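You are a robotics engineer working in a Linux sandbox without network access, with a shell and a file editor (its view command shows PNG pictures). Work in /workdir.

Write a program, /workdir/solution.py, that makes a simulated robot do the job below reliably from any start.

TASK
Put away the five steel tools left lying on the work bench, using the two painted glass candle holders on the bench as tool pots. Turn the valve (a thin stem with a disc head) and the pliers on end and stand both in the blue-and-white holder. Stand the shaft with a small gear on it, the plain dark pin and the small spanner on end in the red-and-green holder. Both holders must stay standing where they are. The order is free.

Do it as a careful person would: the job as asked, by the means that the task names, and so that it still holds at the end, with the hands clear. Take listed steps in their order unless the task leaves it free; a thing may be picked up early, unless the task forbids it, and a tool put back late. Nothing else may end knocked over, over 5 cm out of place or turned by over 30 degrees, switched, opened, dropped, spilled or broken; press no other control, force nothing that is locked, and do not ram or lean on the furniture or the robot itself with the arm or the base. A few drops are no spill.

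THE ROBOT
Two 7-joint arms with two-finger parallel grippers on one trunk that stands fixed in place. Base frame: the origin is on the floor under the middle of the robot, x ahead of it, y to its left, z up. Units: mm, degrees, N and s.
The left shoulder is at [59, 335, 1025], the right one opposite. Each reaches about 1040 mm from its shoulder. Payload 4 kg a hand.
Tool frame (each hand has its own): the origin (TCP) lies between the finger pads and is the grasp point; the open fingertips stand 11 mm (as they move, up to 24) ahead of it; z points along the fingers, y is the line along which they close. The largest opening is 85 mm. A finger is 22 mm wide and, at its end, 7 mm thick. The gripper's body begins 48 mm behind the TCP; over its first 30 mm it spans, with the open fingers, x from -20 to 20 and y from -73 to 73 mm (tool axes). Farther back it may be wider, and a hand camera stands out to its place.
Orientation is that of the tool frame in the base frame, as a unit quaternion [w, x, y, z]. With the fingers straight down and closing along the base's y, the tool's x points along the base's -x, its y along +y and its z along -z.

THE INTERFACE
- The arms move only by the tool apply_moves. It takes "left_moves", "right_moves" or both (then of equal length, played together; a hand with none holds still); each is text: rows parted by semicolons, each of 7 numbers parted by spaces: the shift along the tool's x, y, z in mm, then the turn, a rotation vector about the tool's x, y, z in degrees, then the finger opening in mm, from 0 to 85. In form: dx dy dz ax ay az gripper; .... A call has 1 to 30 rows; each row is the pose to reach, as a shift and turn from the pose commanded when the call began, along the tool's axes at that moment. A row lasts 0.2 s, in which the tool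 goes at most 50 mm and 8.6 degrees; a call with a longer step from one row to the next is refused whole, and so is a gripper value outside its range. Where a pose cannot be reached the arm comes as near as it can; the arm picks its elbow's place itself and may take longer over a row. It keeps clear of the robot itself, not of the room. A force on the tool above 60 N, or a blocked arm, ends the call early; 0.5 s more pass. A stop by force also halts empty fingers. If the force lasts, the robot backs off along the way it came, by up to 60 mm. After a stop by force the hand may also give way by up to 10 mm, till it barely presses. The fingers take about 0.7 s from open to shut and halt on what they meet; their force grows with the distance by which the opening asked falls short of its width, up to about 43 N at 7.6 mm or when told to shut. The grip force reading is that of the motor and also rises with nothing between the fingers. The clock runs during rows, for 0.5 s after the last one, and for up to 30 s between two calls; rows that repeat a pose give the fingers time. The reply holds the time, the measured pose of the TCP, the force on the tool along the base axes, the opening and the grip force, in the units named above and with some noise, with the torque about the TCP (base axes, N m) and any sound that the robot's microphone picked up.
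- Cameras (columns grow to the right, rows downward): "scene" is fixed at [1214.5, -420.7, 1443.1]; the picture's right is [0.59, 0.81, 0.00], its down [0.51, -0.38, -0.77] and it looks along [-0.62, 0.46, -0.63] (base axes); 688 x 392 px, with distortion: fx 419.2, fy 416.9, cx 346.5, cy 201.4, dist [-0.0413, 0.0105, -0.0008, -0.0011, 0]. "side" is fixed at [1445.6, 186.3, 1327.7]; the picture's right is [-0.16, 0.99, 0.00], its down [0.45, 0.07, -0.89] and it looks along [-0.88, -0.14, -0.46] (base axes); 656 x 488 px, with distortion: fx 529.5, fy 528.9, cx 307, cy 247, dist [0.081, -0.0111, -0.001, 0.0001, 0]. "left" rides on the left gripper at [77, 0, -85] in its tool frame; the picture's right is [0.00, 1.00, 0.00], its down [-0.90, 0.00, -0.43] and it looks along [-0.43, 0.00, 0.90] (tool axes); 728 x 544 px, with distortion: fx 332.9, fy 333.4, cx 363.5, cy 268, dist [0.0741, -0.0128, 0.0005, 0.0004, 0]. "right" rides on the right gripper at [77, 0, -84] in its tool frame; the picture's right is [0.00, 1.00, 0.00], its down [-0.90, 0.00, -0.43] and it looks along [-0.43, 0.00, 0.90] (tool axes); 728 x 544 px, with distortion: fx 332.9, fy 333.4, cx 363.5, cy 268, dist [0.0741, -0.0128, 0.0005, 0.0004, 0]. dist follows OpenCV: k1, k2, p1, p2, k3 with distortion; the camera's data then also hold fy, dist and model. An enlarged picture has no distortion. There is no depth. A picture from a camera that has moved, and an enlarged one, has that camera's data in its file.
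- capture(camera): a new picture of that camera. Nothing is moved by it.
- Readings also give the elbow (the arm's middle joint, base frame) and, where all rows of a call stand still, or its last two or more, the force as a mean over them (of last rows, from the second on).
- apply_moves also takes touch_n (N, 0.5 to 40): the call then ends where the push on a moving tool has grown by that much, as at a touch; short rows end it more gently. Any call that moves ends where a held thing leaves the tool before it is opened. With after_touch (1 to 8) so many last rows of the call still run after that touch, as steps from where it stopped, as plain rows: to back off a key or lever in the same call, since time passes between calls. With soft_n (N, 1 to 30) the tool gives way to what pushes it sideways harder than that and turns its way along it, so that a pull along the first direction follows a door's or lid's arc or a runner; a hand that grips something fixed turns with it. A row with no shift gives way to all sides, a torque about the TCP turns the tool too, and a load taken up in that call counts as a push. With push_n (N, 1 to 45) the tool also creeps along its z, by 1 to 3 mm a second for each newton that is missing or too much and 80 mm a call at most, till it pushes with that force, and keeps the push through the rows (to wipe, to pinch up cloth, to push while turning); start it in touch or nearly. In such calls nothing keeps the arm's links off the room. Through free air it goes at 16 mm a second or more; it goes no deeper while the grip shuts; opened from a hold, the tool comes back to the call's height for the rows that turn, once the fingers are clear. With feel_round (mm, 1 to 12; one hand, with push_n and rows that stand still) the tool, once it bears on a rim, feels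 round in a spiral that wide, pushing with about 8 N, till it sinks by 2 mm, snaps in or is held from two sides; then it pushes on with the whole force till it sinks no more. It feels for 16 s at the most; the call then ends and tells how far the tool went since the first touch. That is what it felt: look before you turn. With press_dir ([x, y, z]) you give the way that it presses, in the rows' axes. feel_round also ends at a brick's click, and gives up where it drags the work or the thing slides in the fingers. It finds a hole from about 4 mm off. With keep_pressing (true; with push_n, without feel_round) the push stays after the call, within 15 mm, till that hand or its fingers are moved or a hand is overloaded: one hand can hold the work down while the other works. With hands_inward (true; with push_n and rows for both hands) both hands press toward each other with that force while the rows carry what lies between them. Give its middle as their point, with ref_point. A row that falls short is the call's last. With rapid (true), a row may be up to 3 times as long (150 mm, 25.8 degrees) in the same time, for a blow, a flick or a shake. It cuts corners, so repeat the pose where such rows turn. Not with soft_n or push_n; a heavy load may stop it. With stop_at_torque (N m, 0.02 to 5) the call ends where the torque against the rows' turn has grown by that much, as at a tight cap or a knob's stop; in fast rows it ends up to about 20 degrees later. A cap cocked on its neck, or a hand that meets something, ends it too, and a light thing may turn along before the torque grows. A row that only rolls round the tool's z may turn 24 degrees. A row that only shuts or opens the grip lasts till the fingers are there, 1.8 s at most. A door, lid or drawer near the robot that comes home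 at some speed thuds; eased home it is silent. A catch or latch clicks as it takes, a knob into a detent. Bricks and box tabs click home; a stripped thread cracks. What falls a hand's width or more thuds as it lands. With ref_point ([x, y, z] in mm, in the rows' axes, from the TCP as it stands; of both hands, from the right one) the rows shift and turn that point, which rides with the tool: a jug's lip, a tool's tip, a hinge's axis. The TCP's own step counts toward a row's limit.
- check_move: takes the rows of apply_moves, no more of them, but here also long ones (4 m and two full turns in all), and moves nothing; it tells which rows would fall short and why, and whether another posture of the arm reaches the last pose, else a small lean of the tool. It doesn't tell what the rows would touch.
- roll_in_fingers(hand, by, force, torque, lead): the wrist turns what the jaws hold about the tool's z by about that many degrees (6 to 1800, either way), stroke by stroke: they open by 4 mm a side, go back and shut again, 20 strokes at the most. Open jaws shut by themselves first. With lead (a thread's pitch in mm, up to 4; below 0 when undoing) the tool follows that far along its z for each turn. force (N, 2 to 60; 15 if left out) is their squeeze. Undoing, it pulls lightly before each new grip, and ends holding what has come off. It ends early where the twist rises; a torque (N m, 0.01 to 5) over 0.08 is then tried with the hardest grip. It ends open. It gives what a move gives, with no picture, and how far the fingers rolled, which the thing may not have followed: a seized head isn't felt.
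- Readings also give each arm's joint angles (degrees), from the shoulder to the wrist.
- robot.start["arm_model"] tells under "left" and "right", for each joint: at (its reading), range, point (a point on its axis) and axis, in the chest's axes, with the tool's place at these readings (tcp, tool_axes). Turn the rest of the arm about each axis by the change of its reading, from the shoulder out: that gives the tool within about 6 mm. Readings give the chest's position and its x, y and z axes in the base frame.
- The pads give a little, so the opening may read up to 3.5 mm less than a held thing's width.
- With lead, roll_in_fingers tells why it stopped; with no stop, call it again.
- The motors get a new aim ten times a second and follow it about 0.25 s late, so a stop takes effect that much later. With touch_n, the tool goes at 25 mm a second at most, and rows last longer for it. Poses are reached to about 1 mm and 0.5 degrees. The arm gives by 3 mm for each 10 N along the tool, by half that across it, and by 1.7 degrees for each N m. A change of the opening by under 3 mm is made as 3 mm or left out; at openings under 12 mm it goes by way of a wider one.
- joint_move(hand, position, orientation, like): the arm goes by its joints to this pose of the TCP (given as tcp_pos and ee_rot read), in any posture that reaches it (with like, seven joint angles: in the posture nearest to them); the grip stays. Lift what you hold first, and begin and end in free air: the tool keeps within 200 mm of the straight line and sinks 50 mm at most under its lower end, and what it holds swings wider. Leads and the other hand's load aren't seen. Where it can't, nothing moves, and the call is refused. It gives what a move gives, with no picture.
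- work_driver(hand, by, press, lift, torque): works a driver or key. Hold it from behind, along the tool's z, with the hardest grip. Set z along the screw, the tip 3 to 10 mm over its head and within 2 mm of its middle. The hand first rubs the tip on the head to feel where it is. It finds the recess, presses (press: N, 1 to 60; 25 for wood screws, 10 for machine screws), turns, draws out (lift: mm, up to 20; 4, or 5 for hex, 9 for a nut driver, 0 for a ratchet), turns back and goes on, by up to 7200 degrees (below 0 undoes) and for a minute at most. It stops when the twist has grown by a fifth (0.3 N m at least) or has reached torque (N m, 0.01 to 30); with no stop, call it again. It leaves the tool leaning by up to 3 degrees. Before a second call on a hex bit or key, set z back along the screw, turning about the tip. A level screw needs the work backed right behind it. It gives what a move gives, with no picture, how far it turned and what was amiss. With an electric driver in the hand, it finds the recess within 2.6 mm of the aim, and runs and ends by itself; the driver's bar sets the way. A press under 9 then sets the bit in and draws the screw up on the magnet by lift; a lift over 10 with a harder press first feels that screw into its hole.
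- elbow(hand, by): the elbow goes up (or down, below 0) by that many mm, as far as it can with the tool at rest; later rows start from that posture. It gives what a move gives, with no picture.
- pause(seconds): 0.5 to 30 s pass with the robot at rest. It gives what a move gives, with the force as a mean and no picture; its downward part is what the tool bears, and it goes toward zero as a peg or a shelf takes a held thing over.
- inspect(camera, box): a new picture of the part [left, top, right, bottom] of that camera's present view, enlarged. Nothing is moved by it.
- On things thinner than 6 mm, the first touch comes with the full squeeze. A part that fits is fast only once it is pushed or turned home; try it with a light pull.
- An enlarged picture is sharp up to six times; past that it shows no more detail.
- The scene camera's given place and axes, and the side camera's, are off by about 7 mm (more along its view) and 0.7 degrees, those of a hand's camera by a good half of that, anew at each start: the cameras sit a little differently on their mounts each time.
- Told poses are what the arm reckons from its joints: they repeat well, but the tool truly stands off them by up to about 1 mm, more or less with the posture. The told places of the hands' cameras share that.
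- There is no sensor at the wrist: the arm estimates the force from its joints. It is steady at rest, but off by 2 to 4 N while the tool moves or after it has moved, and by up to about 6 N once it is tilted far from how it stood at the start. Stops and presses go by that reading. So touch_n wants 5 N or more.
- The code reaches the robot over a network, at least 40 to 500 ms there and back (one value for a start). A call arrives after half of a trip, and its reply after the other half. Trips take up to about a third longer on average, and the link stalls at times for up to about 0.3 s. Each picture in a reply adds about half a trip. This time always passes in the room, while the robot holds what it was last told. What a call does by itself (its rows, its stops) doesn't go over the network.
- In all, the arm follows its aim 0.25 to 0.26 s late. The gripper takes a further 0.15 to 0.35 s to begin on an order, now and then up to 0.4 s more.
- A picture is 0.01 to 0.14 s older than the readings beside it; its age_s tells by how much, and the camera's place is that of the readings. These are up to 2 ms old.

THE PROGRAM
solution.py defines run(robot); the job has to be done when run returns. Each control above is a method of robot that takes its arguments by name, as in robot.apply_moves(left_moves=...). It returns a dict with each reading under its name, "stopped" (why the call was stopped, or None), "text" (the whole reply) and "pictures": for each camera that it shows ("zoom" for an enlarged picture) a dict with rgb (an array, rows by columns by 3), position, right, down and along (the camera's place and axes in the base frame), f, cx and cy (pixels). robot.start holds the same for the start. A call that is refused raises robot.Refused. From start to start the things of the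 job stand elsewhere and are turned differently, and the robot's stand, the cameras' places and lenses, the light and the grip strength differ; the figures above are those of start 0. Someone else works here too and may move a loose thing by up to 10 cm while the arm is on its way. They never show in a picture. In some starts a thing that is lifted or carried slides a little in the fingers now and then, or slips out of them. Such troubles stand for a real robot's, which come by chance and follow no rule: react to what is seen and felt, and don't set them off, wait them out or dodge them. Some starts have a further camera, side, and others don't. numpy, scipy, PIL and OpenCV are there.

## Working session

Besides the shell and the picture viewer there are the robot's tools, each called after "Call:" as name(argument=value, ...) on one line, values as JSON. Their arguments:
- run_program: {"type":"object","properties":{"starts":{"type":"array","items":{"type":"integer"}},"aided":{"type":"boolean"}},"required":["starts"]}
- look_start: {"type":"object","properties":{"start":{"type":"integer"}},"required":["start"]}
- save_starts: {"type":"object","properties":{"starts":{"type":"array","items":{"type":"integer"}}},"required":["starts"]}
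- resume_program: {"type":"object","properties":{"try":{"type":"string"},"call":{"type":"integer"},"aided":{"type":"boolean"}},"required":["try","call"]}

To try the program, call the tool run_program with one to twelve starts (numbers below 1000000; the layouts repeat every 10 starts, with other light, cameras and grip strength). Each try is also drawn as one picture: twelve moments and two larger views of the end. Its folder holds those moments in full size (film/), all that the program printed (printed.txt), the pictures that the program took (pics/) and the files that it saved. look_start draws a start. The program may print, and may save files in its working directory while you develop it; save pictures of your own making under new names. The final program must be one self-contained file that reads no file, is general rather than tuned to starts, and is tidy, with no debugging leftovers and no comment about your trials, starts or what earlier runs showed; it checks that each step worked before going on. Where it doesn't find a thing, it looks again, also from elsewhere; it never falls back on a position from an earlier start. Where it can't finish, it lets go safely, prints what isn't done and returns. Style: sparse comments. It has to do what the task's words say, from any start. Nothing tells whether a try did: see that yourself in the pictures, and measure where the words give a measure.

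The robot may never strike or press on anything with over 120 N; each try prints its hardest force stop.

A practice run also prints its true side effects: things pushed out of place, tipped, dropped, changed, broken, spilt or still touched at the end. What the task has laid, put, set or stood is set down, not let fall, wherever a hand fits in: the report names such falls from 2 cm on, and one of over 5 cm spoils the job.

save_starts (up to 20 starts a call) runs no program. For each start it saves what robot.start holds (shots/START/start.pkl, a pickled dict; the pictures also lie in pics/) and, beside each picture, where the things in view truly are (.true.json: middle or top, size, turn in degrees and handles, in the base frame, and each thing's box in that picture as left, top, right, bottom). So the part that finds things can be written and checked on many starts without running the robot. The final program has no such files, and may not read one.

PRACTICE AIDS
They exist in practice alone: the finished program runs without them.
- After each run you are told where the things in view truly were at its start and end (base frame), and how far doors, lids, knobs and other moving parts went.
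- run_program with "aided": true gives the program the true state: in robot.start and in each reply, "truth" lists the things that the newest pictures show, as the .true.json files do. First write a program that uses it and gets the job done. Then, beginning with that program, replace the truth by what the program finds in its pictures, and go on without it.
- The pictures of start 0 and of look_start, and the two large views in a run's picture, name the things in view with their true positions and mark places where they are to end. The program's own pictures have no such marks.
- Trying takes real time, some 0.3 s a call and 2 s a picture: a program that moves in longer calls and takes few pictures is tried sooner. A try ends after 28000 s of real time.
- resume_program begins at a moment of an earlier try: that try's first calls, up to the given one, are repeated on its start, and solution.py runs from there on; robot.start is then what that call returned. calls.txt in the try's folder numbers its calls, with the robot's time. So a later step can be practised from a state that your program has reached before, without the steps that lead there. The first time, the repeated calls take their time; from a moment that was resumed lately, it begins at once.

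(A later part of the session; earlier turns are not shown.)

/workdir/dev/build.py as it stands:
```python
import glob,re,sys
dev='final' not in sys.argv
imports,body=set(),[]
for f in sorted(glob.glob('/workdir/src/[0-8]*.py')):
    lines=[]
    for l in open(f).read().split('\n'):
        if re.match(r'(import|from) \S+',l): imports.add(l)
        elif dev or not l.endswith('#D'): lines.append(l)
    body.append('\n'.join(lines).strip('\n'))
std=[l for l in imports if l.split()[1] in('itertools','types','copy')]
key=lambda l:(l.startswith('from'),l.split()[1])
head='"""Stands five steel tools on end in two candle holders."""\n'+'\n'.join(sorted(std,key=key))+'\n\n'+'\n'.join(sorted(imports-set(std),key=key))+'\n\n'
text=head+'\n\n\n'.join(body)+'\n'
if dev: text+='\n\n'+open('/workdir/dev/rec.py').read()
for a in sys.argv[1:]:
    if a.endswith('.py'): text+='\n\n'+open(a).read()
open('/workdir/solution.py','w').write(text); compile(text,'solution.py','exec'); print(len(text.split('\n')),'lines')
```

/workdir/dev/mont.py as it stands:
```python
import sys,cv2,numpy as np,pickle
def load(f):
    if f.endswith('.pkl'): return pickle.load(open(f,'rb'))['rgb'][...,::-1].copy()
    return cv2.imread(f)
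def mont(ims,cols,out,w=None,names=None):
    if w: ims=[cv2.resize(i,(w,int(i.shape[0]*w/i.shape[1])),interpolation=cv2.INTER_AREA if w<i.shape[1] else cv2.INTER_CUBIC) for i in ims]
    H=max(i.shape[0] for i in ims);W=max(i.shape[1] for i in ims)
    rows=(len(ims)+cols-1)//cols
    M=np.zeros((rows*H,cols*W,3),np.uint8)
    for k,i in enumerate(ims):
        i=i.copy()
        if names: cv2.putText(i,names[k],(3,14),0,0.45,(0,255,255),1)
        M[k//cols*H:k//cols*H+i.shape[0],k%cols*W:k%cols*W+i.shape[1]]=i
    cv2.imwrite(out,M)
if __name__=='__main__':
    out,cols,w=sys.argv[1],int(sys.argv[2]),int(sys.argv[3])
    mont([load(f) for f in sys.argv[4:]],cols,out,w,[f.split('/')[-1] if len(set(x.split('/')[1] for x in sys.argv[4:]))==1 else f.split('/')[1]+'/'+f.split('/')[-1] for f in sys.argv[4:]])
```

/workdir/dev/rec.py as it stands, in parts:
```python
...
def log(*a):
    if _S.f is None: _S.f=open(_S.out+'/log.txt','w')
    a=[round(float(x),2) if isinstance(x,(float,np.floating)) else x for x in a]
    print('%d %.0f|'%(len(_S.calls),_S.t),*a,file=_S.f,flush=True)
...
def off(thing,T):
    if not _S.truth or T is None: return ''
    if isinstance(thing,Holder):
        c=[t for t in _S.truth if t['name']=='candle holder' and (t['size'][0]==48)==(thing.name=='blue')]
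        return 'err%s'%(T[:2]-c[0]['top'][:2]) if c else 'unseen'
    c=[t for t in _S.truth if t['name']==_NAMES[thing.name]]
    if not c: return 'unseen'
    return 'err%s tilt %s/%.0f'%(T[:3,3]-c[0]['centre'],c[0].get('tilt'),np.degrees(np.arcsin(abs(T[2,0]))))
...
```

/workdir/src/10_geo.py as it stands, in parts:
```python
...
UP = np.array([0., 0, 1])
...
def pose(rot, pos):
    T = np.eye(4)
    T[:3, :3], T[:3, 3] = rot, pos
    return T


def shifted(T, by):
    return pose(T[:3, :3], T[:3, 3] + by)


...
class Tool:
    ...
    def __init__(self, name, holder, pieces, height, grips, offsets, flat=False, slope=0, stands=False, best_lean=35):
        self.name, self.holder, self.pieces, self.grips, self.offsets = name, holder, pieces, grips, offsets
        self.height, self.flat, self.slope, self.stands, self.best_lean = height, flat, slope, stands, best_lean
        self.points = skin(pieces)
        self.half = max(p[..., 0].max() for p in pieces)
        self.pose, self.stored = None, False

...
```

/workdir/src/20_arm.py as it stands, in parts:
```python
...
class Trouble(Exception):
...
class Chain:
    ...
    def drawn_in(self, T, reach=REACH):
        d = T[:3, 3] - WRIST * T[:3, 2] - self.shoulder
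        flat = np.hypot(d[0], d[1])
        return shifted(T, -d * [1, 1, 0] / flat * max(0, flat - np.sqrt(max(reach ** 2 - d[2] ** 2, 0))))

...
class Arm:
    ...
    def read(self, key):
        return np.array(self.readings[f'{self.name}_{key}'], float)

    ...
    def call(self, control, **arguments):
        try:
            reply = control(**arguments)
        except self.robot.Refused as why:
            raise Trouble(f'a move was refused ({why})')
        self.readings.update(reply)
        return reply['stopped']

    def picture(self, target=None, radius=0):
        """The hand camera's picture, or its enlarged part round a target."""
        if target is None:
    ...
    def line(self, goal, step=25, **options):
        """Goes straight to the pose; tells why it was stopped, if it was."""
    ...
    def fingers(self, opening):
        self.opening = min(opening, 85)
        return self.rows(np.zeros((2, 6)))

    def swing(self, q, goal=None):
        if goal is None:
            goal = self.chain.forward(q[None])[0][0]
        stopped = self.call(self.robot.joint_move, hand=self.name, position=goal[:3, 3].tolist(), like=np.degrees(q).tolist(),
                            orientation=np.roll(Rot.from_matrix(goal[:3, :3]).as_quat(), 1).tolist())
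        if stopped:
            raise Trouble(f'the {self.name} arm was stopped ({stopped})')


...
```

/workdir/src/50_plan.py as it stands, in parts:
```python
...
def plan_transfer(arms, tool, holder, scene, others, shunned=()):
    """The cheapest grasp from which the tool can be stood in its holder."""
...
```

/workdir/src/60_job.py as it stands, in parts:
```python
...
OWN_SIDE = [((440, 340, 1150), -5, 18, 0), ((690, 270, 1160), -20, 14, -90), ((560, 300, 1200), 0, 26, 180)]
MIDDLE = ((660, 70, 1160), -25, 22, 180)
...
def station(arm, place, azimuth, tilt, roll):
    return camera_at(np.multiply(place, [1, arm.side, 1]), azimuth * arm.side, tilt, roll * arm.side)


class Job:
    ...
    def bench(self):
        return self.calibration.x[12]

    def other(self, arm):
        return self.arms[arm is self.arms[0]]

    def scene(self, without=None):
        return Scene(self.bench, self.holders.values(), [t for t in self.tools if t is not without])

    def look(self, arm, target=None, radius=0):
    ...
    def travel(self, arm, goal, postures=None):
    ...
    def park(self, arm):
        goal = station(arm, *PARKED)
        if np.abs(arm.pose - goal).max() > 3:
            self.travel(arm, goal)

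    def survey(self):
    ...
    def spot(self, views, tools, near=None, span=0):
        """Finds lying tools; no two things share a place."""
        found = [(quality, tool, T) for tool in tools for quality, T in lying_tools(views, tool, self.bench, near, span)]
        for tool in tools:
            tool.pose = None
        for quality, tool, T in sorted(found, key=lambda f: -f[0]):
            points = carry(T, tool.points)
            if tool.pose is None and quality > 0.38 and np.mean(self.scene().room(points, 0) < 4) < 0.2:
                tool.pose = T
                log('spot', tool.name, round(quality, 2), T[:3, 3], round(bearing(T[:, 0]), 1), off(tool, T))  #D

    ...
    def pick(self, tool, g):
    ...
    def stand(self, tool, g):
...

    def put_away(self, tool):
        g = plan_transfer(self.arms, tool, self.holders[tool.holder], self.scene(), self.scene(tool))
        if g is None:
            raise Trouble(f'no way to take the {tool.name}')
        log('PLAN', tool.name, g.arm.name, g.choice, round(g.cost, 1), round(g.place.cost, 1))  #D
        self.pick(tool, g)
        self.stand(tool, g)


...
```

View /workdir/runs/006_start0/film.png

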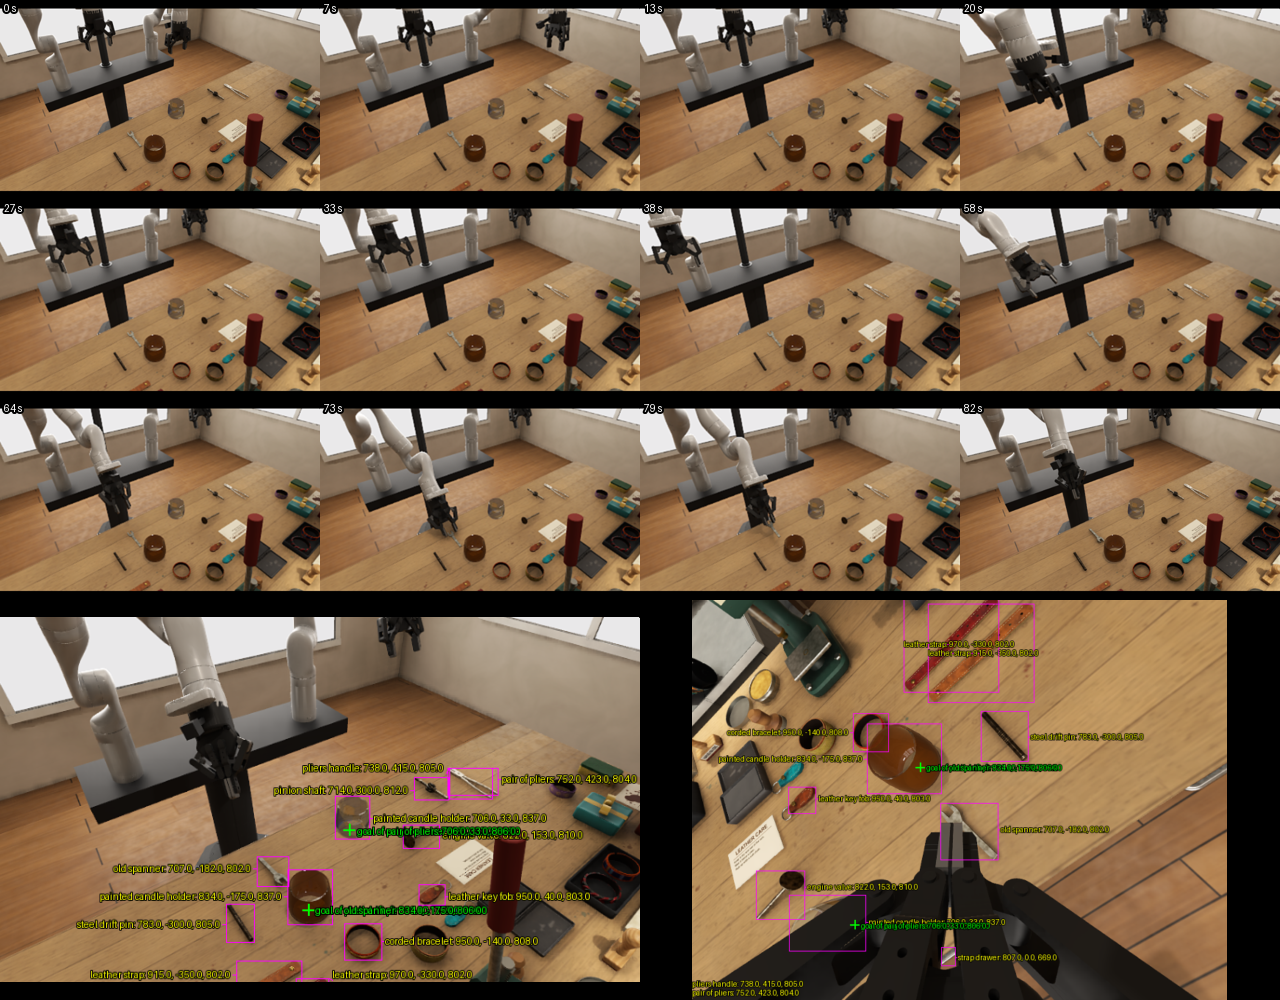

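```bash
cd /workdir && python3 dev/mont.py v/a.png 2 728 runs/006_start0/pics/022_right.png runs/006_start0/pics/028_right.png runs/006_start3/pics/022_right.png runs/006_start3/pics/028_right.png && python3 - <<'E'
import pickle
st,calls=pickle.load(open('runs/006_start0/calls.pkl','rb'))
for n,k,r in calls[26:]:
    print(n,{a:(b if len(str(b))<80 else str(b)[:80]) for a,b in k.items()}); print('   ',r['text'][:700].replace('\n',' | '))
E
```

```text
apply_moves {'right_moves': '0.65 -0.55 2.35 -0.02 -0.18 0.24 39.60'}
    time_s: 75.8 | left_tcp_pos: [465.9, 399.9, 1090.5] | left_ee_rot: [0.0, 0.976, -0.002, 0.218] | left_contact_force: [0.8, 0.6, -0.4] | left_torque: [-0.12, -0.05, -0.01] | left_width: 85.3 | left_finger_force: 0.1 | left_joint angles: [-40.8, -2.7, -24.7, 106.1, -9.8, 52.3, 20.4] | left_elbow: [39.0, 320.0, 1445.1] | right_tcp_pos: [680.1, -199.1, 825.6] | right_ee_rot: [-0.002, 0.925, -0.001, 0.381] | right_contact_force: [1.0, -1.1, -1.5] | right_torque: [0.17, -0.01, 0.21] | right_width: 40.0 | right_finger_force: 0.0 | right_joint angles: [-3.2, 48.7, -31.3, 110.7, -52.8, -37.2, 50.5] | right_elbow: [373.0, -354.1, 1305.1] | right joints allow a turn about the tool's z of: [310.0, -340.0] | chest position: [-0.1, -0.2, 10
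apply_moves {'right_moves': '0.00 0.00 0.00 0.00 0.00 0.00 0.00;0.00 0.00 0.00 0.00 0.00 0.00 0.00'}
    time_s: 77.2 | left_tcp_pos: [465.9, 399.9, 1090.5] | left_ee_rot: [0.0, 0.976, -0.002, 0.218] | left_contact_force: [0.9, 0.6, -0.5] | left_mean force: [0.8, 0.61, -0.47] | left_torque: [-0.12, -0.04, 0.0] | left_width: 85.3 | left_finger_force: 0.0 | left_joint angles: [-40.8, -2.7, -24.7, 106.1, -9.8, 52.3, 20.4] | left_elbow: [39.0, 320.0, 1445.1] | right_tcp_pos: [679.3, -199.0, 825.4] | right_ee_rot: [-0.003, 0.925, 0.0, 0.381] | right_contact_force: [0.7, -0.3, -1.7] | right_mean force: [0.8, -0.43, -1.47] | right_torque: [0.1, -0.05, 0.15] | right_width: 24.1 | right_finger_force: 42.3 | right_joint angles: [-3.2, 48.7, -31.3, 110.8, -52.7, -37.3, 50.4] | right_elbow: [373.0, -354.1, 1305.1] | right joints allow a turn a
apply_moves {'right_moves': '8.53 -0.08 -8.45 -0.08 0.05 -0.01 0.00;17.05 -0.15 -16.89 -0.16 0.09 -0.02 0.00;'}
    time_s: 78.8 | left_tcp_pos: [466.0, 399.9, 1090.4] | left_ee_rot: [0.0, 0.976, -0.002, 0.218] | left_contact_force: [0.6, 0.9, -0.3] | left_torque: [-0.19, -0.07, -0.03] | left_width: 85.3 | left_finger_force: 0.0 | left_joint angles: [-40.8, -2.7, -24.7, 106.1, -9.8, 52.4, 20.4] | left_elbow: [39.0, 320.0, 1445.1] | right_tcp_pos: [680.5, -198.3, 885.6] | right_ee_rot: [0.003, 0.924, -0.003, 0.383] | right_contact_force: [1.2, -0.7, -0.8] | right_torque: [-0.02, 0.11, 0.0] | right_width: 24.1 | right_finger_force: 43.1 | right_joint angles: [-1.2, 40.0, -28.8, 109.2, -66.6, -31.1, 61.0] | right_elbow: [328.1, -342.1, 1348.7] | right joints allow a turn about the tool's z of: [300.0, -340.0] | chest position: [-0.1, -0.2, 102
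joint_move {'hand': 'right', 'position': [605.0710337525824, -210.47539590528754, 1046.4496120970857], 'like': '[-5.112739965897106, 19.444156479071992, -41.082123284930034, 105.47061053900717', 'orientation': '[-0.10957667314128866, 0.8040201840806129, -0.4626671830786887, 0.35704841968043'}
    time_s: 81.8 | left_tcp_pos: [465.4, 400.0, 1090.6] | left_ee_rot: [0.0, 0.976, -0.002, 0.218] | left_contact_force: [-0.4, -0.1, -0.4] | left_torque: [-0.05, -0.2, 0.0] | left_width: 85.3 | left_finger_force: 0.0 | left_joint angles: [-40.8, -2.7, -24.7, 106.1, -9.8, 52.4, 20.4] | left_elbow: [39.0, 320.0, 1445.1] | right_tcp_pos: [646.0, -216.6, 1008.8] | right_ee_rot: [-0.071, 0.869, -0.339, 0.353] | right_contact_force: [-0.8, 1.1, 1.5] | right_torque: [-0.04, 0.05, -0.08] | right_width: 0.0 | right_finger_force: 34.0 | right_joint angles: [-6.7, 26.4, -39.5, 102.8, -107.9, -40.6, 61.0] | right_elbow: [241.9, -358.1, 1403.1] | chest position: [-0.6, -0.1, 1024.9] | chest axes: [[1.0, -0.0001, 0.0004], [0.0001, 1.0, -0.0001
```

View /workdir/v/a.png

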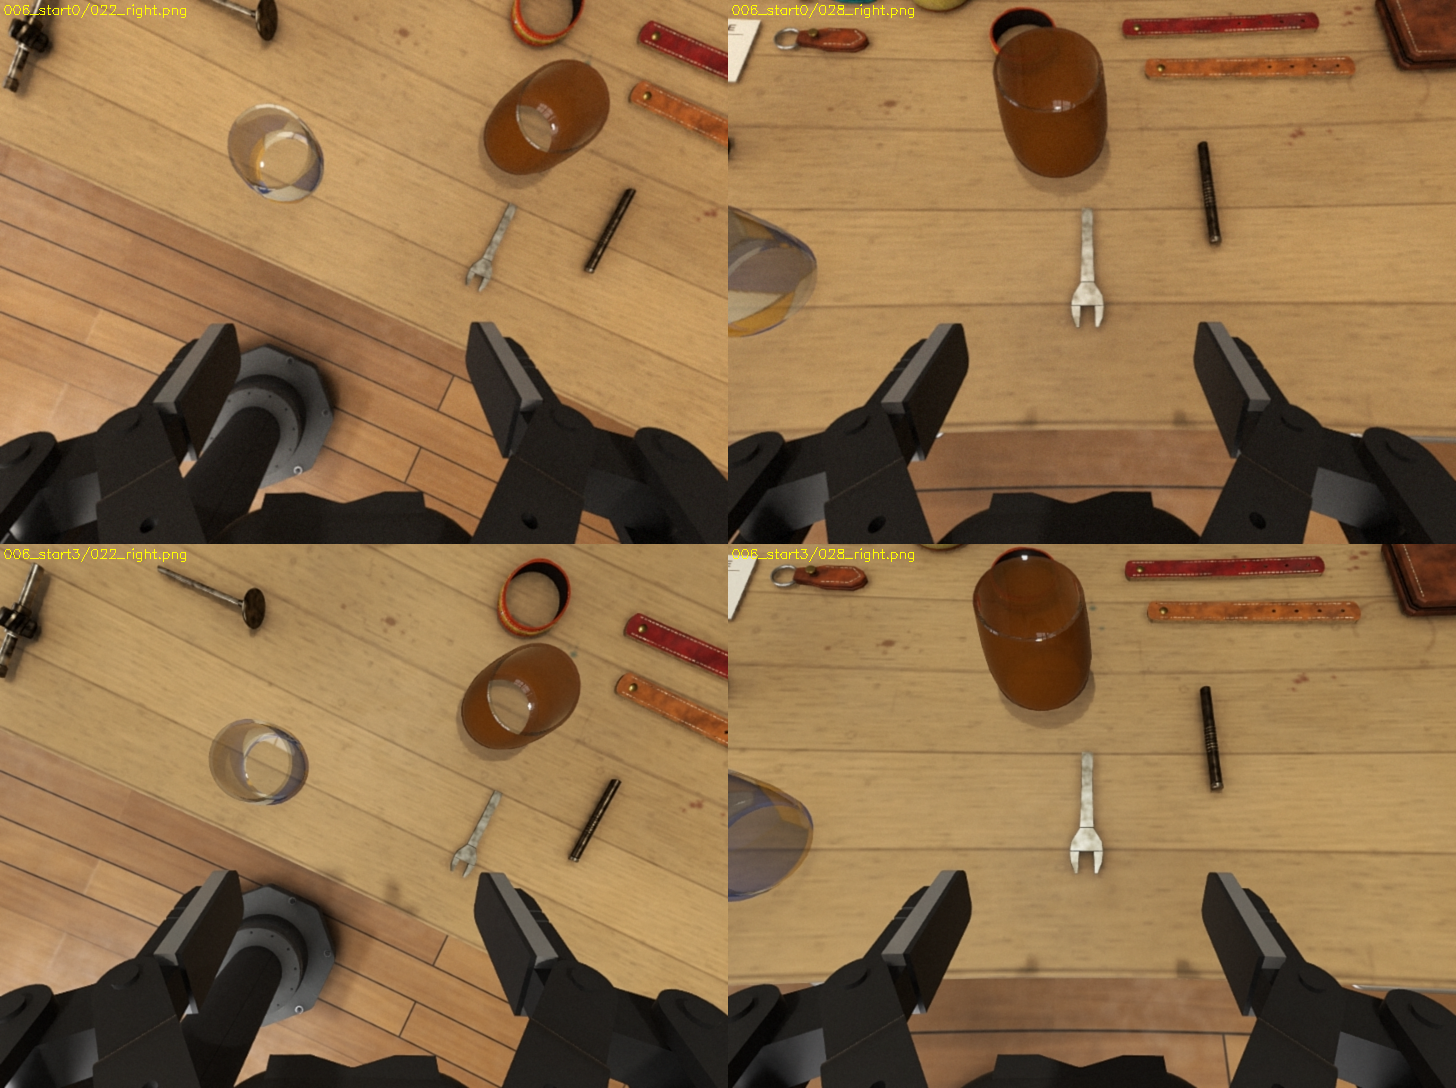

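```bash
cd /workdir && python3 - <<'E'
s=open('src/20_arm.py').read()
s=s.replace("""        self.readings.update(reply)
        return reply['stopped']
""","""        self.readings.update(reply)
        if self.tool is not None and self.opening == 0 and (self.width < 1.5 or 'left the tool' in (reply['stopped'] or '')):
            raise Trouble(f'the {self.tool.name} slipped')
        return reply['stopped']
""")
open('src/20_arm.py','w').write(s)
s=open('src/60_job.py').read()
a=s.index("    def put_away(self, tool):")
s=s[:a]+'''    def viewpoints(self, near):
        """Ever more views: from where the hands are, from over the place, from all round."""
        views = [self.look(arm) for arm in self.arms]
        yield views
        arms = sorted(self.arms, key=lambda arm: -arm.side * near[1])
        place = (np.clip(near[0] - 40, 520, 720), np.clip(arms[0].side * near[1], 60, 520), self.bench + 350)
        for arm, spots in ((arms[0], [(place, -20 * (place[1] < 200), 22, 180), *OWN_SIDE, MIDDLE]), (arms[1], [MIDDLE, *OWN_SIDE])):
            self.park(self.other(arm))
            for spot in spots:
                try:
                    self.travel(arm, station(arm, *spot))
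                except Trouble:
                    continue
                views.append(self.look(arm))
                yield views

    def search(self, tool):
        for views in self.viewpoints(tool.last_seen):
            self.spot(views, [tool])
            if tool.pose is not None:
                return
        raise Trouble(f'the {tool.name} was not found')

    def recover(self):
        """Leaves both hands empty, open and clear of the bench."""
        for arm in self.arms:
            if arm.tool is not None:
                arm.tool.last_seen = arm.pose[:3, 3]
                tool, arm.tool = arm.tool, None
                arm.wait(1.5)
                log('lost', arm.width, arm.pose[:3, 3], off(tool, arm.pose @ arm.held))  #D
            elif arm.opening == 0:
                arm.fingers(arm.width + 16)
            rise = self.bench + 130 - arm.pose[2, 3]
            if rise > 0:
                arm.line(arm.chain.drawn_in(shifted(arm.pose, rise * UP)), step=15)
            if arm.opening < 85:
                arm.fingers(85)

    def put_away(self, tool):
        if tool.pose is None:
            self.search(tool)
        g = plan_transfer(self.arms, tool, self.holders[tool.holder], self.scene(), self.scene(tool))
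        if g is None:
            raise Trouble(f'no way to take the {tool.name}')
        log('PLAN', tool.name, g.arm.name, g.choice, round(g.cost, 1), round(g.place.cost, 1))  #D
        self.pick(tool, g)
        self.stand(tool, g)


def run(robot):
    job = Job(robot)
    job.survey()
    for tool in job.tools:
        for _ in range(5):
            try:
                job.put_away(tool)
                break
            except Trouble as why:
                log('TROUBLE', why)  #D
                job.recover()
    for arm in job.arms:
        job.park(arm)
'''
s=s.replace("""                tool.pose = T
""","""                tool.pose, tool.last_seen = T, T[:3, 3]
""")
open('src/60_job.py','w').write(s)
s=open('src/20_arm.py').read()
s=s.replace("""    def swing(self""","""    def wait(self, seconds):
        self.call(self.robot.pause, seconds=seconds)

    def swing(self""")
open('src/20_arm.py','w').write(s)
s=open('src/10_geo.py').read()
s=s.replace("self.pose, self.stored = None, False","self.pose, self.stored, self.last_seen = None, False, np.array([700., 0, 0])")
open('src/10_geo.py','w').write(s)
E
python3 dev/build.py
```

```text
1203 lines
```

Call:
run_program(starts=[0,3,10,7], aided=true)

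```text
start 0: the program ran to its end; ended at 423 s after 189 calls; force stops 0; side effects: none; picture: runs/007_start0/film.png
truly, at the start (base frame, mm): engine valve middle [822.0, 153.0, 810.0], turned 32.0 degrees; candle holder top [706.0, 33.0, 806.0], turned 123.0 degrees; pinion shaft middle [714.0, 300.0, 812.0], turned -90.0 degrees; candle holder top [834.0, -175.0, 806.0], turned -142.0 degrees; steel drift pin middle [783.0, -300.0, 805.0], turned -90.0 degrees; old spanner middle [721.0, -200.0, 802.0], turned -90.0 degrees; pair of pliers middle [752.0, 423.0, 804.0], turned -90.0 degrees; painted candle holder middle [706.0, 33.0, 837.0], turned -175.0 degrees; pliers handle middle [738.0, 415.0, 805.0], turned to -0.0 degrees (shut 0.0, open 28.0)
truly, at the end (base frame, mm): engine valve middle [703.0, 34.0, 860.0], turned 173.0 degrees; candle holder top [706.0, 33.0, 806.0], turned 123.0 degrees; pinion shaft middle [840.0, -195.0, 862.0], turned 55.0 degrees; candle holder top [834.0, -175.0, 806.0], turned -142.0 degrees; steel drift pin middle [783.0, -300.0, 805.0], turned -90.0 degrees; old spanner middle [835.0, -174.0, 843.0], turned 107.0 degrees; pair of pliers middle [753.0, 426.0, 804.0], turned -80.0 degrees; pliers handle middle [741.0, 412.0, 805.0], turned to 6.4 degrees (shut 0.0, open 28.0)
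truly, parts that move: pliers handle turns from 0 (shut) to 28 (open) degrees: -0 at the start, -0 to 6.8 on the way, 6.4 at the end; brown fob key ring turns from -120 (shut) to 120 (open) degrees: -0.1 at the start, -0.1 to -0.1 on the way, -0.1 at the end; brown fob rivet slides from 0 (shut) to 3 (open) mm: 0 at the start, 0 to 0 on the way, 0 at the end; tag drawer slides from 0 (shut) to 320 (open) mm: 0 at the start, 0 to 0 on the way, 0 at the end; burnisher switch turns from 0 (shut) to 60 (open) degrees: 0 at the start, 0 to 0 on the way, 0 at the end; burnishing wheel turns from 0 (shut) to 360 (open) degrees: -0 at the start, -0 to -0 on the way, -0 at the end; strap drawer slides from 0 (shut) to 320 (open) mm: 0 at the start, 0 to 0 on the way, 0 at the end; tool drawer slides from 0 (shut) to 320 (open) mm: 0 at the start, 0 to 0 on the way, 0 at the end

start 3: the program ran to its end; ended at 860 s after 338 calls; force stops 0; side effects: pliers on the floor; picture: runs/007_start3/film.png
truly, at the start (base frame, mm): engine valve middle [772.0, 154.0, 810.0], turned 32.0 degrees; candle holder top [642.0, 28.0, 806.0], turned -87.0 degrees; pinion shaft middle [664.0, 300.0, 812.0], turned -90.0 degrees; candle holder top [794.0, -161.0, 806.0], turned 53.0 degrees; steel drift pin middle [733.0, -300.0, 805.0], turned -90.0 degrees; old spanner middle [671.0, -200.0, 802.0], turned -90.0 degrees; pair of pliers middle [702.0, 423.0, 804.0], turned -90.0 degrees; painted candle holder middle [642.0, 28.0, 837.0], turned -25.0 degrees; pliers handle middle [688.0, 415.0, 805.0], turned to -0.0 degrees (shut 0.0, open 28.0); painted candle holder middle [794.0, -161.0, 837.0], turned 122.0 degrees; corded bracelet middle [900.0, -140.0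, 808.0], turned -90.0 degrees; leather strap middle [865.0, -350.0, 802.0], turned -92.0 degrees
truly, at the end (base frame, mm): engine valve middle [651.0, 33.0, 860.0], turned 168.0 degrees; candle holder top [651.0, 33.0, 806.0], turned -85.0 degrees; pinion shaft middle [784.0, -157.0, 851.0], turned 168.0 degrees; candle holder top [794.0, -161.0, 806.0], turned 53.0 degrees; steel drift pin middle [807.0, -182.0, 852.0], turned 51.0 degrees; old spanner middle [801.0, -156.0, 847.0], turned 118.0 degrees; pair of pliers middle [400.0, 149.0, 4.0], turned 39.0 degrees
truly, parts that move: pliers handle turns from 0 (shut) to 28 (open) degrees: -0 at the start, -0 to -0 on the way, -0 at the end; brown fob key ring turns from -120 (shut) to 120 (open) degrees: -0.1 at the start, -0.1 to -0.1 on the way, -0.1 at the end; burnisher switch turns from 0 (shut) to 60 (open) degrees: 0 at the start, 0 to 0 on the way, 0 at the end; press lever turns from 0 (shut) to 63 (open) degrees: -0 at the start, -0 to -0 on the way, -0 at the end; strap drawer slides from 0 (shut) to 320 (open) mm: 0 at the start, 0 to 0 on the way, 0 at the end; teal fob key ring turns from -120 (shut) to 120 (open) degrees: -0.1 at the start, -0.1 to -0.1 on the way, -0.1 at the end; brown fob rivet slides from 0 (shut) to 3 (open) mm: 0 at the start, 0 to 0 on the way, 0 at the end; tool drawer slides from 0 (shut) to 320 (open) mm: 0 at the start, 0 to 0 on the way, 0 at the end

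start 10: the program ran to its end; ended at 95 s after 34 calls; force stops 0; side effects: spanner is still touched; picture: runs/007_start10/film.png
truly, at the start (base frame, mm): engine valve middle [822.0, 153.0, 810.0], turned 32.0 degrees; candle holder top [706.0, 33.0, 806.0], turned 123.0 degrees; pinion shaft middle [714.0, 300.0, 812.0], turned -90.0 degrees; candle holder top [834.0, -175.0, 806.0], turned -142.0 degrees; steel drift pin middle [783.0, -300.0, 805.0], turned -90.0 degrees; old spanner middle [721.0, -200.0, 802.0], turned -90.0 degrees; pair of pliers middle [752.0, 423.0, 804.0], turned -90.0 degrees; painted candle holder middle [706.0, 33.0, 837.0], turned -175.0 degrees; pliers handle middle [738.0, 415.0, 805.0], turned to -0.0 degrees (shut 0.0, open 28.0)
truly, at the end (base frame, mm): engine valve middle [822.0, 153.0, 810.0], turned 32.0 degrees; candle holder top [706.0, 33.0, 806.0], turned 123.0 degrees; pinion shaft middle [714.0, 300.0, 812.0], turned -90.0 degrees; candle holder top [834.0, -175.0, 806.0], turned -142.0 degrees; steel drift pin middle [783.0, -300.0, 805.0], turned -90.0 degrees; old spanner middle [810.0, -176.0, 956.0], turned 111.0 degrees; pair of pliers middle [752.0, 423.0, 804.0], turned -90.0 degrees; painted candle holder middle [834.0, -175.0, 837.0], turned -73.0 degrees; corded bracelet middle [950.0, -140.0, 808.0], turned -90.0 degrees; leather strap middle [915.0, -350.0, 802.0], turned -92.0 degrees; painted candle holder middle [706.0, 33.0, 837.0], turned -175.0 degrees; leather strap middle [970.0, -330.0, 802.0], turned -90.0 degrees; ribbon bracelet middle [1025.0, -50.0, 812.0], turned -90.0 degrees; leather key fob middle [950.0, 40.0, 803.0], turned -90.0 degrees; brown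 fob rivet middle [950.0, 55.0, 810.0], slid to 0.0 (shut 0.0, open 3.0); press lever middle [1149.0, -164.0, 1098.0], turned to -0.0 degrees (shut 0.0, open 63.0)
truly, parts that move: pliers handle turns from 0 (shut) to 28 (open) degrees: -0 at the start, -0 to -0 on the way, -0 at the end; brown fob key ring turns from -120 (shut) to 120 (open) degrees: -0.1 at the start, -0.1 to -0.1 on the way, -0.1 at the end; brown fob rivet slides from 0 (shut) to 3 (open) mm: 0 at the start, 0 to 0 on the way, 0 at the end; tag drawer slides from 0 (shut) to 320 (open) mm: 0 at the start, 0 to 0 on the way, 0 at the end; burnisher switch turns from 0 (shut) to 60 (open) degrees: 0 at the start, 0 to 0 on the way, 0 at the end; tool drawer slides from 0 (shut) to 320 (open) mm: 0 at the start, 0 to 0 on the way, 0 at the end; strap drawer slides from 0 (shut) to 320 (open) mm: 0 at the start, 0 to 0 on the way, 0 at the end; press lever turns from 0 (shut) to 63 (open) degrees: -0 at the start, -0 to -0 on the way, -0 at the end
tion.py", line 507, in contrast
    d = lookup(image, px - step) - lookup(image, px + step)
        ~~~~~~^^^^^^^^^^^^^^^^^^
  File "solution.py", line 340, in lookup
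    out = cv2.remap(image, block, None, cv2.INTER_LINEAR, borderMode=cv2.BORDER_REPLICATE)
cv2.error: OpenCV(4.12.0) /io/opencv/modules/imgproc/src/imgwarp.cpp:1703: error: (-215:Assertion failed) !_map1.empty() in function 'remap'

start 7: the program ran to its end; ended at 735 s after 347 calls; force stops 0; side effects: pliers was dropped, not set down; picture: runs/007_start7/film.png
truly, at the start (base frame, mm): engine valve middle [722.0, 54.0, 810.0], turned 32.0 degrees; candle holder top [721.0, -152.0, 806.0], turned -88.0 degrees; pinion shaft middle [614.0, 200.0, 812.0], turned -90.0 degrees; candle holder top [750.0, -298.0, 806.0], turned 32.0 degrees; steel drift pin middle [683.0, -400.0, 805.0], turned -90.0 degrees; old spanner middle [621.0, -300.0, 802.0], turned -90.0 degrees; pair of pliers middle [652.0, 324.0, 804.0], turned -90.0 degrees; pliers handle middle [638.0, 315.0, 805.0], turned to -0.0 degrees (shut 0.0, open 28.0)
truly, at the end (base frame, mm): engine valve middle [722.0, 54.0, 810.0], turned 32.0 degrees; candle holder top [722.0, -152.0, 806.0], turned -88.0 degrees; pinion shaft middle [753.0, -305.0, 850.0], turned 20.0 degrees; candle holder top [751.0, -299.0, 806.0], turned 33.0 degrees; steel drift pin middle [711.0, -412.0, 805.0], turned 92.0 degrees; old spanner middle [747.0, -286.0, 846.0], turned 121.0 degrees; pair of pliers middle [616.0, -175.0, 804.0], turned -15.0 degrees; pliers handle middle [620.0, -191.0, 805.0], turned to 0.7 degrees (shut 0.0, open 28.0); painted candle holder middle [751.0, -299.0, 837.0], turned 102.0 degrees; painted candle holder middle [722.0, -152.0, 837.0], turned -26.0 degrees
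truly, parts that move: pliers handle turns from 0 (shut) to 28 (open) degrees: -0 at the start, -0 to 0.7 on the way, 0.7 at the end; tag drawer slides from 0 (shut) to 320 (open) mm: 0 at the start, 0 to 0 on the way, 0 at the end; press lever turns from 0 (shut) to 63 (open) degrees: -0 at the start, -0 to -0 on the way, -0 at the end; burnishing wheel turns from 0 (shut) to 360 (open) degrees: -0 at the start, -0 to -0 on the way, -0 at the end; press ram slides from 0 (shut) to 30 (open) mm: 0 at the start, 0 to 0 on the way, 0 at the end; brown fob key ring turns from -120 (shut) to 120 (open) degrees: -0.1 at the start, -0.1 to -0.1 on the way, -0.1 at the end; brown fob rivet slides from 0 (shut) to 3 (open) mm: 0 at the start, 0 to 0 on the way, 0 at the end; teal fob key ring turns from -120 (shut) to 120 (open) degrees: -0.1 at the start, -0.1 to -0.1 on the way, -0.1 at the end
```

```bash
cd /workdir && cut -c1-210 runs/007_start0/log.txt | sed 's/stopped in row.*tool got/T/' | grep -v '| travel' | tail -n +9
```

```text
18 38| PLAN spanner right (1, -33, 23.6, 45, 1, 0, 0) 0.8 1.4
21 61| spot spanner 0.91 [ 719.3 -199.1  804.5] 0.0 err[-1.7  0.9  2.5] tilt 90/0
24 73| touch 800.6 T [ 1.2 -1.5  0.2]
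26 74| spot spanner 0.86 [ 721.1 -198.8  802.3] -0.1 err[0.1 1.2 0.3] tilt 90/0
28 77| grip 24.1 23.6 42.4 [ 1.5 -0.3 -1.3] [-0.2 -0.3 -0.2]
34 88| holder 0.36 [-0.7 -0.3  0. ] err[-2.1 -0. ]
34 88| held [ 1.  -0.  -4.9  1.1] 0.62 0.31
34 88| in hand err[-0.9 -0.8  0.4] tilt 13/75 err[ 1.   1.  -1.2] tilt 13/80
34 88| place 1.3 lean 12.0 dir 20.0 [14.1  5.1  6.4]
38 100| floor -0.1 T [ 1.2  0.  -0.8] 23.5
39 100| down err[2.6 1.6 0.6] tilt 16/78
46 107| stood [('spanner', 'err[20.6  7.6 11.6] tilt 42/78')] err[-2.1 -0. ]
46 107| PLAN pin right (-1, 37, 9, 35, 1, 0, 0) 0.0 4.5
50 119| spot pin 0.88 [ 782.5 -299.4  805. ] 179.9 err[-0.5  0.6 -0. ] tilt 90/0
53 131| touch 800.42 T [ 0.5  0.2 -0.8]
55 132| spot pin 0.85 [ 782.1 -299.1  805. ] -0.1 err[-0.9  0.9 -0. ] tilt 90/0
55 132| TROUBLE the pin is not where it was
57 136| PLAN pin right (1, -37, 9, 35, 1, 0, 0) 0.0 4.6
59 140| spot pin 0.87 [ 782.3 -299.2  805. ] 180.0 err[-0.7  0.8 -0. ] tilt 90/0
59 140| TROUBLE the pin is not where it was
59 140| PLAN pin right (-1, 37, 9, 35, 1, 0, 0) 0.0 4.5
61 145| spot pin 0.89 [ 782.6 -299.3  805. ] -0.0 err[-0.4  0.7 -0. ] tilt 90/0
61 145| TROUBLE the pin is not where it was
61 145| PLAN pin right (1, -37, 9, 35, 1, 0, 0) 0.0 4.6
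63 149| spot pin 0.86 [ 782.5 -299.3  805. ] -179.8 err[-0.5  0.7 -0. ] tilt 90/0
63 149| TROUBLE the pin is not where it was
63 149| PLAN pin right (-1, 37, 9, 35, 1, 0, 0) 0.0 4.5
65 153| spot pin 0.87 [ 782.5 -299.3  805. ] 179.9 err[-0.5  0.7 -0. ] tilt 90/0
68 164| touch 800.46 T [-0.7 -0.3 -0.6]
70 165| spot pin 0.85 [ 781.9 -299.   805. ] -0.1 err[-1.1  1.  -0. ] tilt 90/0
70 165| TROUBLE the pin is not where it was
72 170| PLAN gear shaft left (1, -36, 7.2, 25, 1, 0, 0) 0.8 2.6
78 184| spot gear shaft 0.67 [713.  299.5 811.8] -0.1 err[-1.  -0.5 -0.2] tilt 90/0
81 195| touch 800.04 T [ 0.7 -0.6  0.4]
83 196| spot gear shaft 0.51 [712.4 299.5 811.8] 179.4 err[-1.6 -0.5 -0.2] tilt 90/0
83 196| TROUBLE the gear shaft is not where it was
85 200| PLAN gear shaft left (-1, 40, 8, 25, 1, 0, 0) 0.8 3.6
87 204| spot gear shaft 0.66 [713.3 299.7 811.8] 0.3 err[-0.7 -0.3 -0.2] tilt 90/0
87 204| TROUBLE the gear shaft is not where it was
87 204| PLAN gear shaft left (1, -36, 7.2, 25, 1, 0, 0) 0.8 2.6
89 206| spot gear shaft 0.68 [713.4 299.5 811.8] 0.2 err[-0.6 -0.5 -0.2] tilt 90/0
92 218| touch 799.86 T [-0.1 -0.1  0.1]
94 219| spot gear shaft 0.53 [712.5 299.5 811.8] 0.2 err[-1.5 -0.5 -0.2] tilt 90/0
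96 222| grip 9.3 7.2 43.0 [ 0.2 -0.5 -1.1] [ 0.2 -0.2 -0.5]
103 237| holder 0.52 [0.5 0.2 0. ] err[-1.6  0.2]
103 237| held [ 5.3  0.7 -5.5  0.1] 0.16 0.3
103 237| in hand err[-0.6 -0.3  1.1] tilt 9/80 err[ 2.4 -1.9 -4.5] tilt 9/84
103 237| place 2.0 lean 10.0 dir -70.0 [ 3.1 -8.5  6.7]
107 250| floor -0.1 T [ 1.3 -0.3 -0.1] 9.3
108 250| down err[-0.1 -0.5  0.6] tilt 9/80
115 257| stood [('spanner', 'err[20.6  7.6 11.6] tilt 42/78'), ('gear shaft', 'err[-1.1  2.5  0.6] tilt 12/80')] err[-1.6  0.2]
115 257| PLAN valve left (-1, 34, 5.6, 35, 1, 14, 0) 4.3 0.9
119 269| spot valve 0.57 [822.5 152.7 810.5] 91.8 err[ 0.5 -0.3  0.5] tilt 82/8
122 281| touch 800.35 T [ 0.9 -1.9 -0.2]
124 282| spot valve 0.6 [822.5 153.2 810.5] 91.8 err[0.5 0.2 0.5] tilt 82/8
126 285| grip 6.1 5.6 41.3 [ 1.3 -2.   0.1] [ 0.7  0.3 -0. ]
133 298| holder 0.64 [-1.1 -0.5  0. ] err[-1.7 -0.5]
133 298| held [ 1.2 -0.4 -2.8  1.1] 0.26 0.4
133 298| in hand err[-3.5  1.   0.1] tilt 175/90 err[-1.2  1.4  1.3] tilt 175/87
133 298| place 0.3 lean 0.0 dir 0.0 [-7.5  2.7  6. ]
137 311| floor 0.3 T [1.6 0.1 0.3] 6.1
138 311| down err[-4.2  1.3 -0.7] tilt 176/90
145 318| stood [('valve', 'err[-6.2  1.3  0.3] tilt 180/90')] err[-1.7 -0.5]
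145 318| PLAN pliers left (-1, 26, 32.5, -7, 1, 0, 0) 1.9 2.8
153 344| spot pliers 0.83 [751.4 419.6 804.3] 0.4 err[-0.6 -3.4  0.3] tilt 89/0
156 356| touch 800.36 T [-0.7 -0.4  0.3]
158 357| spot pliers 0.63 [751.6 420.  804.3] 0.8 err[-0.4 -3.   0.3] tilt 89/0
160 360| grip 0.0 32.5 34.5 [ 1.9 -2.7  4. ] [ 0.7 -1.5  5. ]
160 360| TROUBLE the fingers missed the pliers
163 366| PLAN pliers left (-1, 26, 32.5, -7, 1, 0, 0) 1.9 2.8
165 368| spot pliers 0.44 [753.  421.1 804.3] 7.7 err[-1.  -3.9  0.3] tilt 89/0
165 368| TROUBLE the pliers is not where it was
165 368| PLAN pliers left (-1, 26, 32.5, -7, 1, 0, 0) 2.0 2.8
167 371| spot pliers 0.45 [752.1 420.6 804.3] 7.6 err[-1.9 -4.4  0.3] tilt 89/0
170 383| touch 800.19 T [-0.5 -0.5  0.1]
172 384| spot pliers 0.38 [753.1 416.5 804.3] 2.3 err[ 0.1 -9.5  0.3] tilt 89/0
172 384| TROUBLE the pliers is not where it was
174 388| PLAN pliers left (-1, 26, 32.5, -7, 1, 0, 0) 1.9 2.8
176 390| spot pliers 0.43 [749.3 421.3 804.3] 8.6 err[-3.7 -4.7  0.3] tilt 89/0
176 390| TROUBLE the pliers is not where it was
176 390| PLAN pliers left (-1, 26, 32.5, -7, 1, 0, 0) 1.8 2.8
178 393| spot pliers 0.44 [751.2 421.5 804.3] 9.0 err[-1.8 -4.5  0.3] tilt 89/0
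181 405| touch 800.34 T [ 0.6 -0.7 -0.4]
183 406| TROUBLE the pliers is not where it was
189 423| END real 907 cpu 55
```

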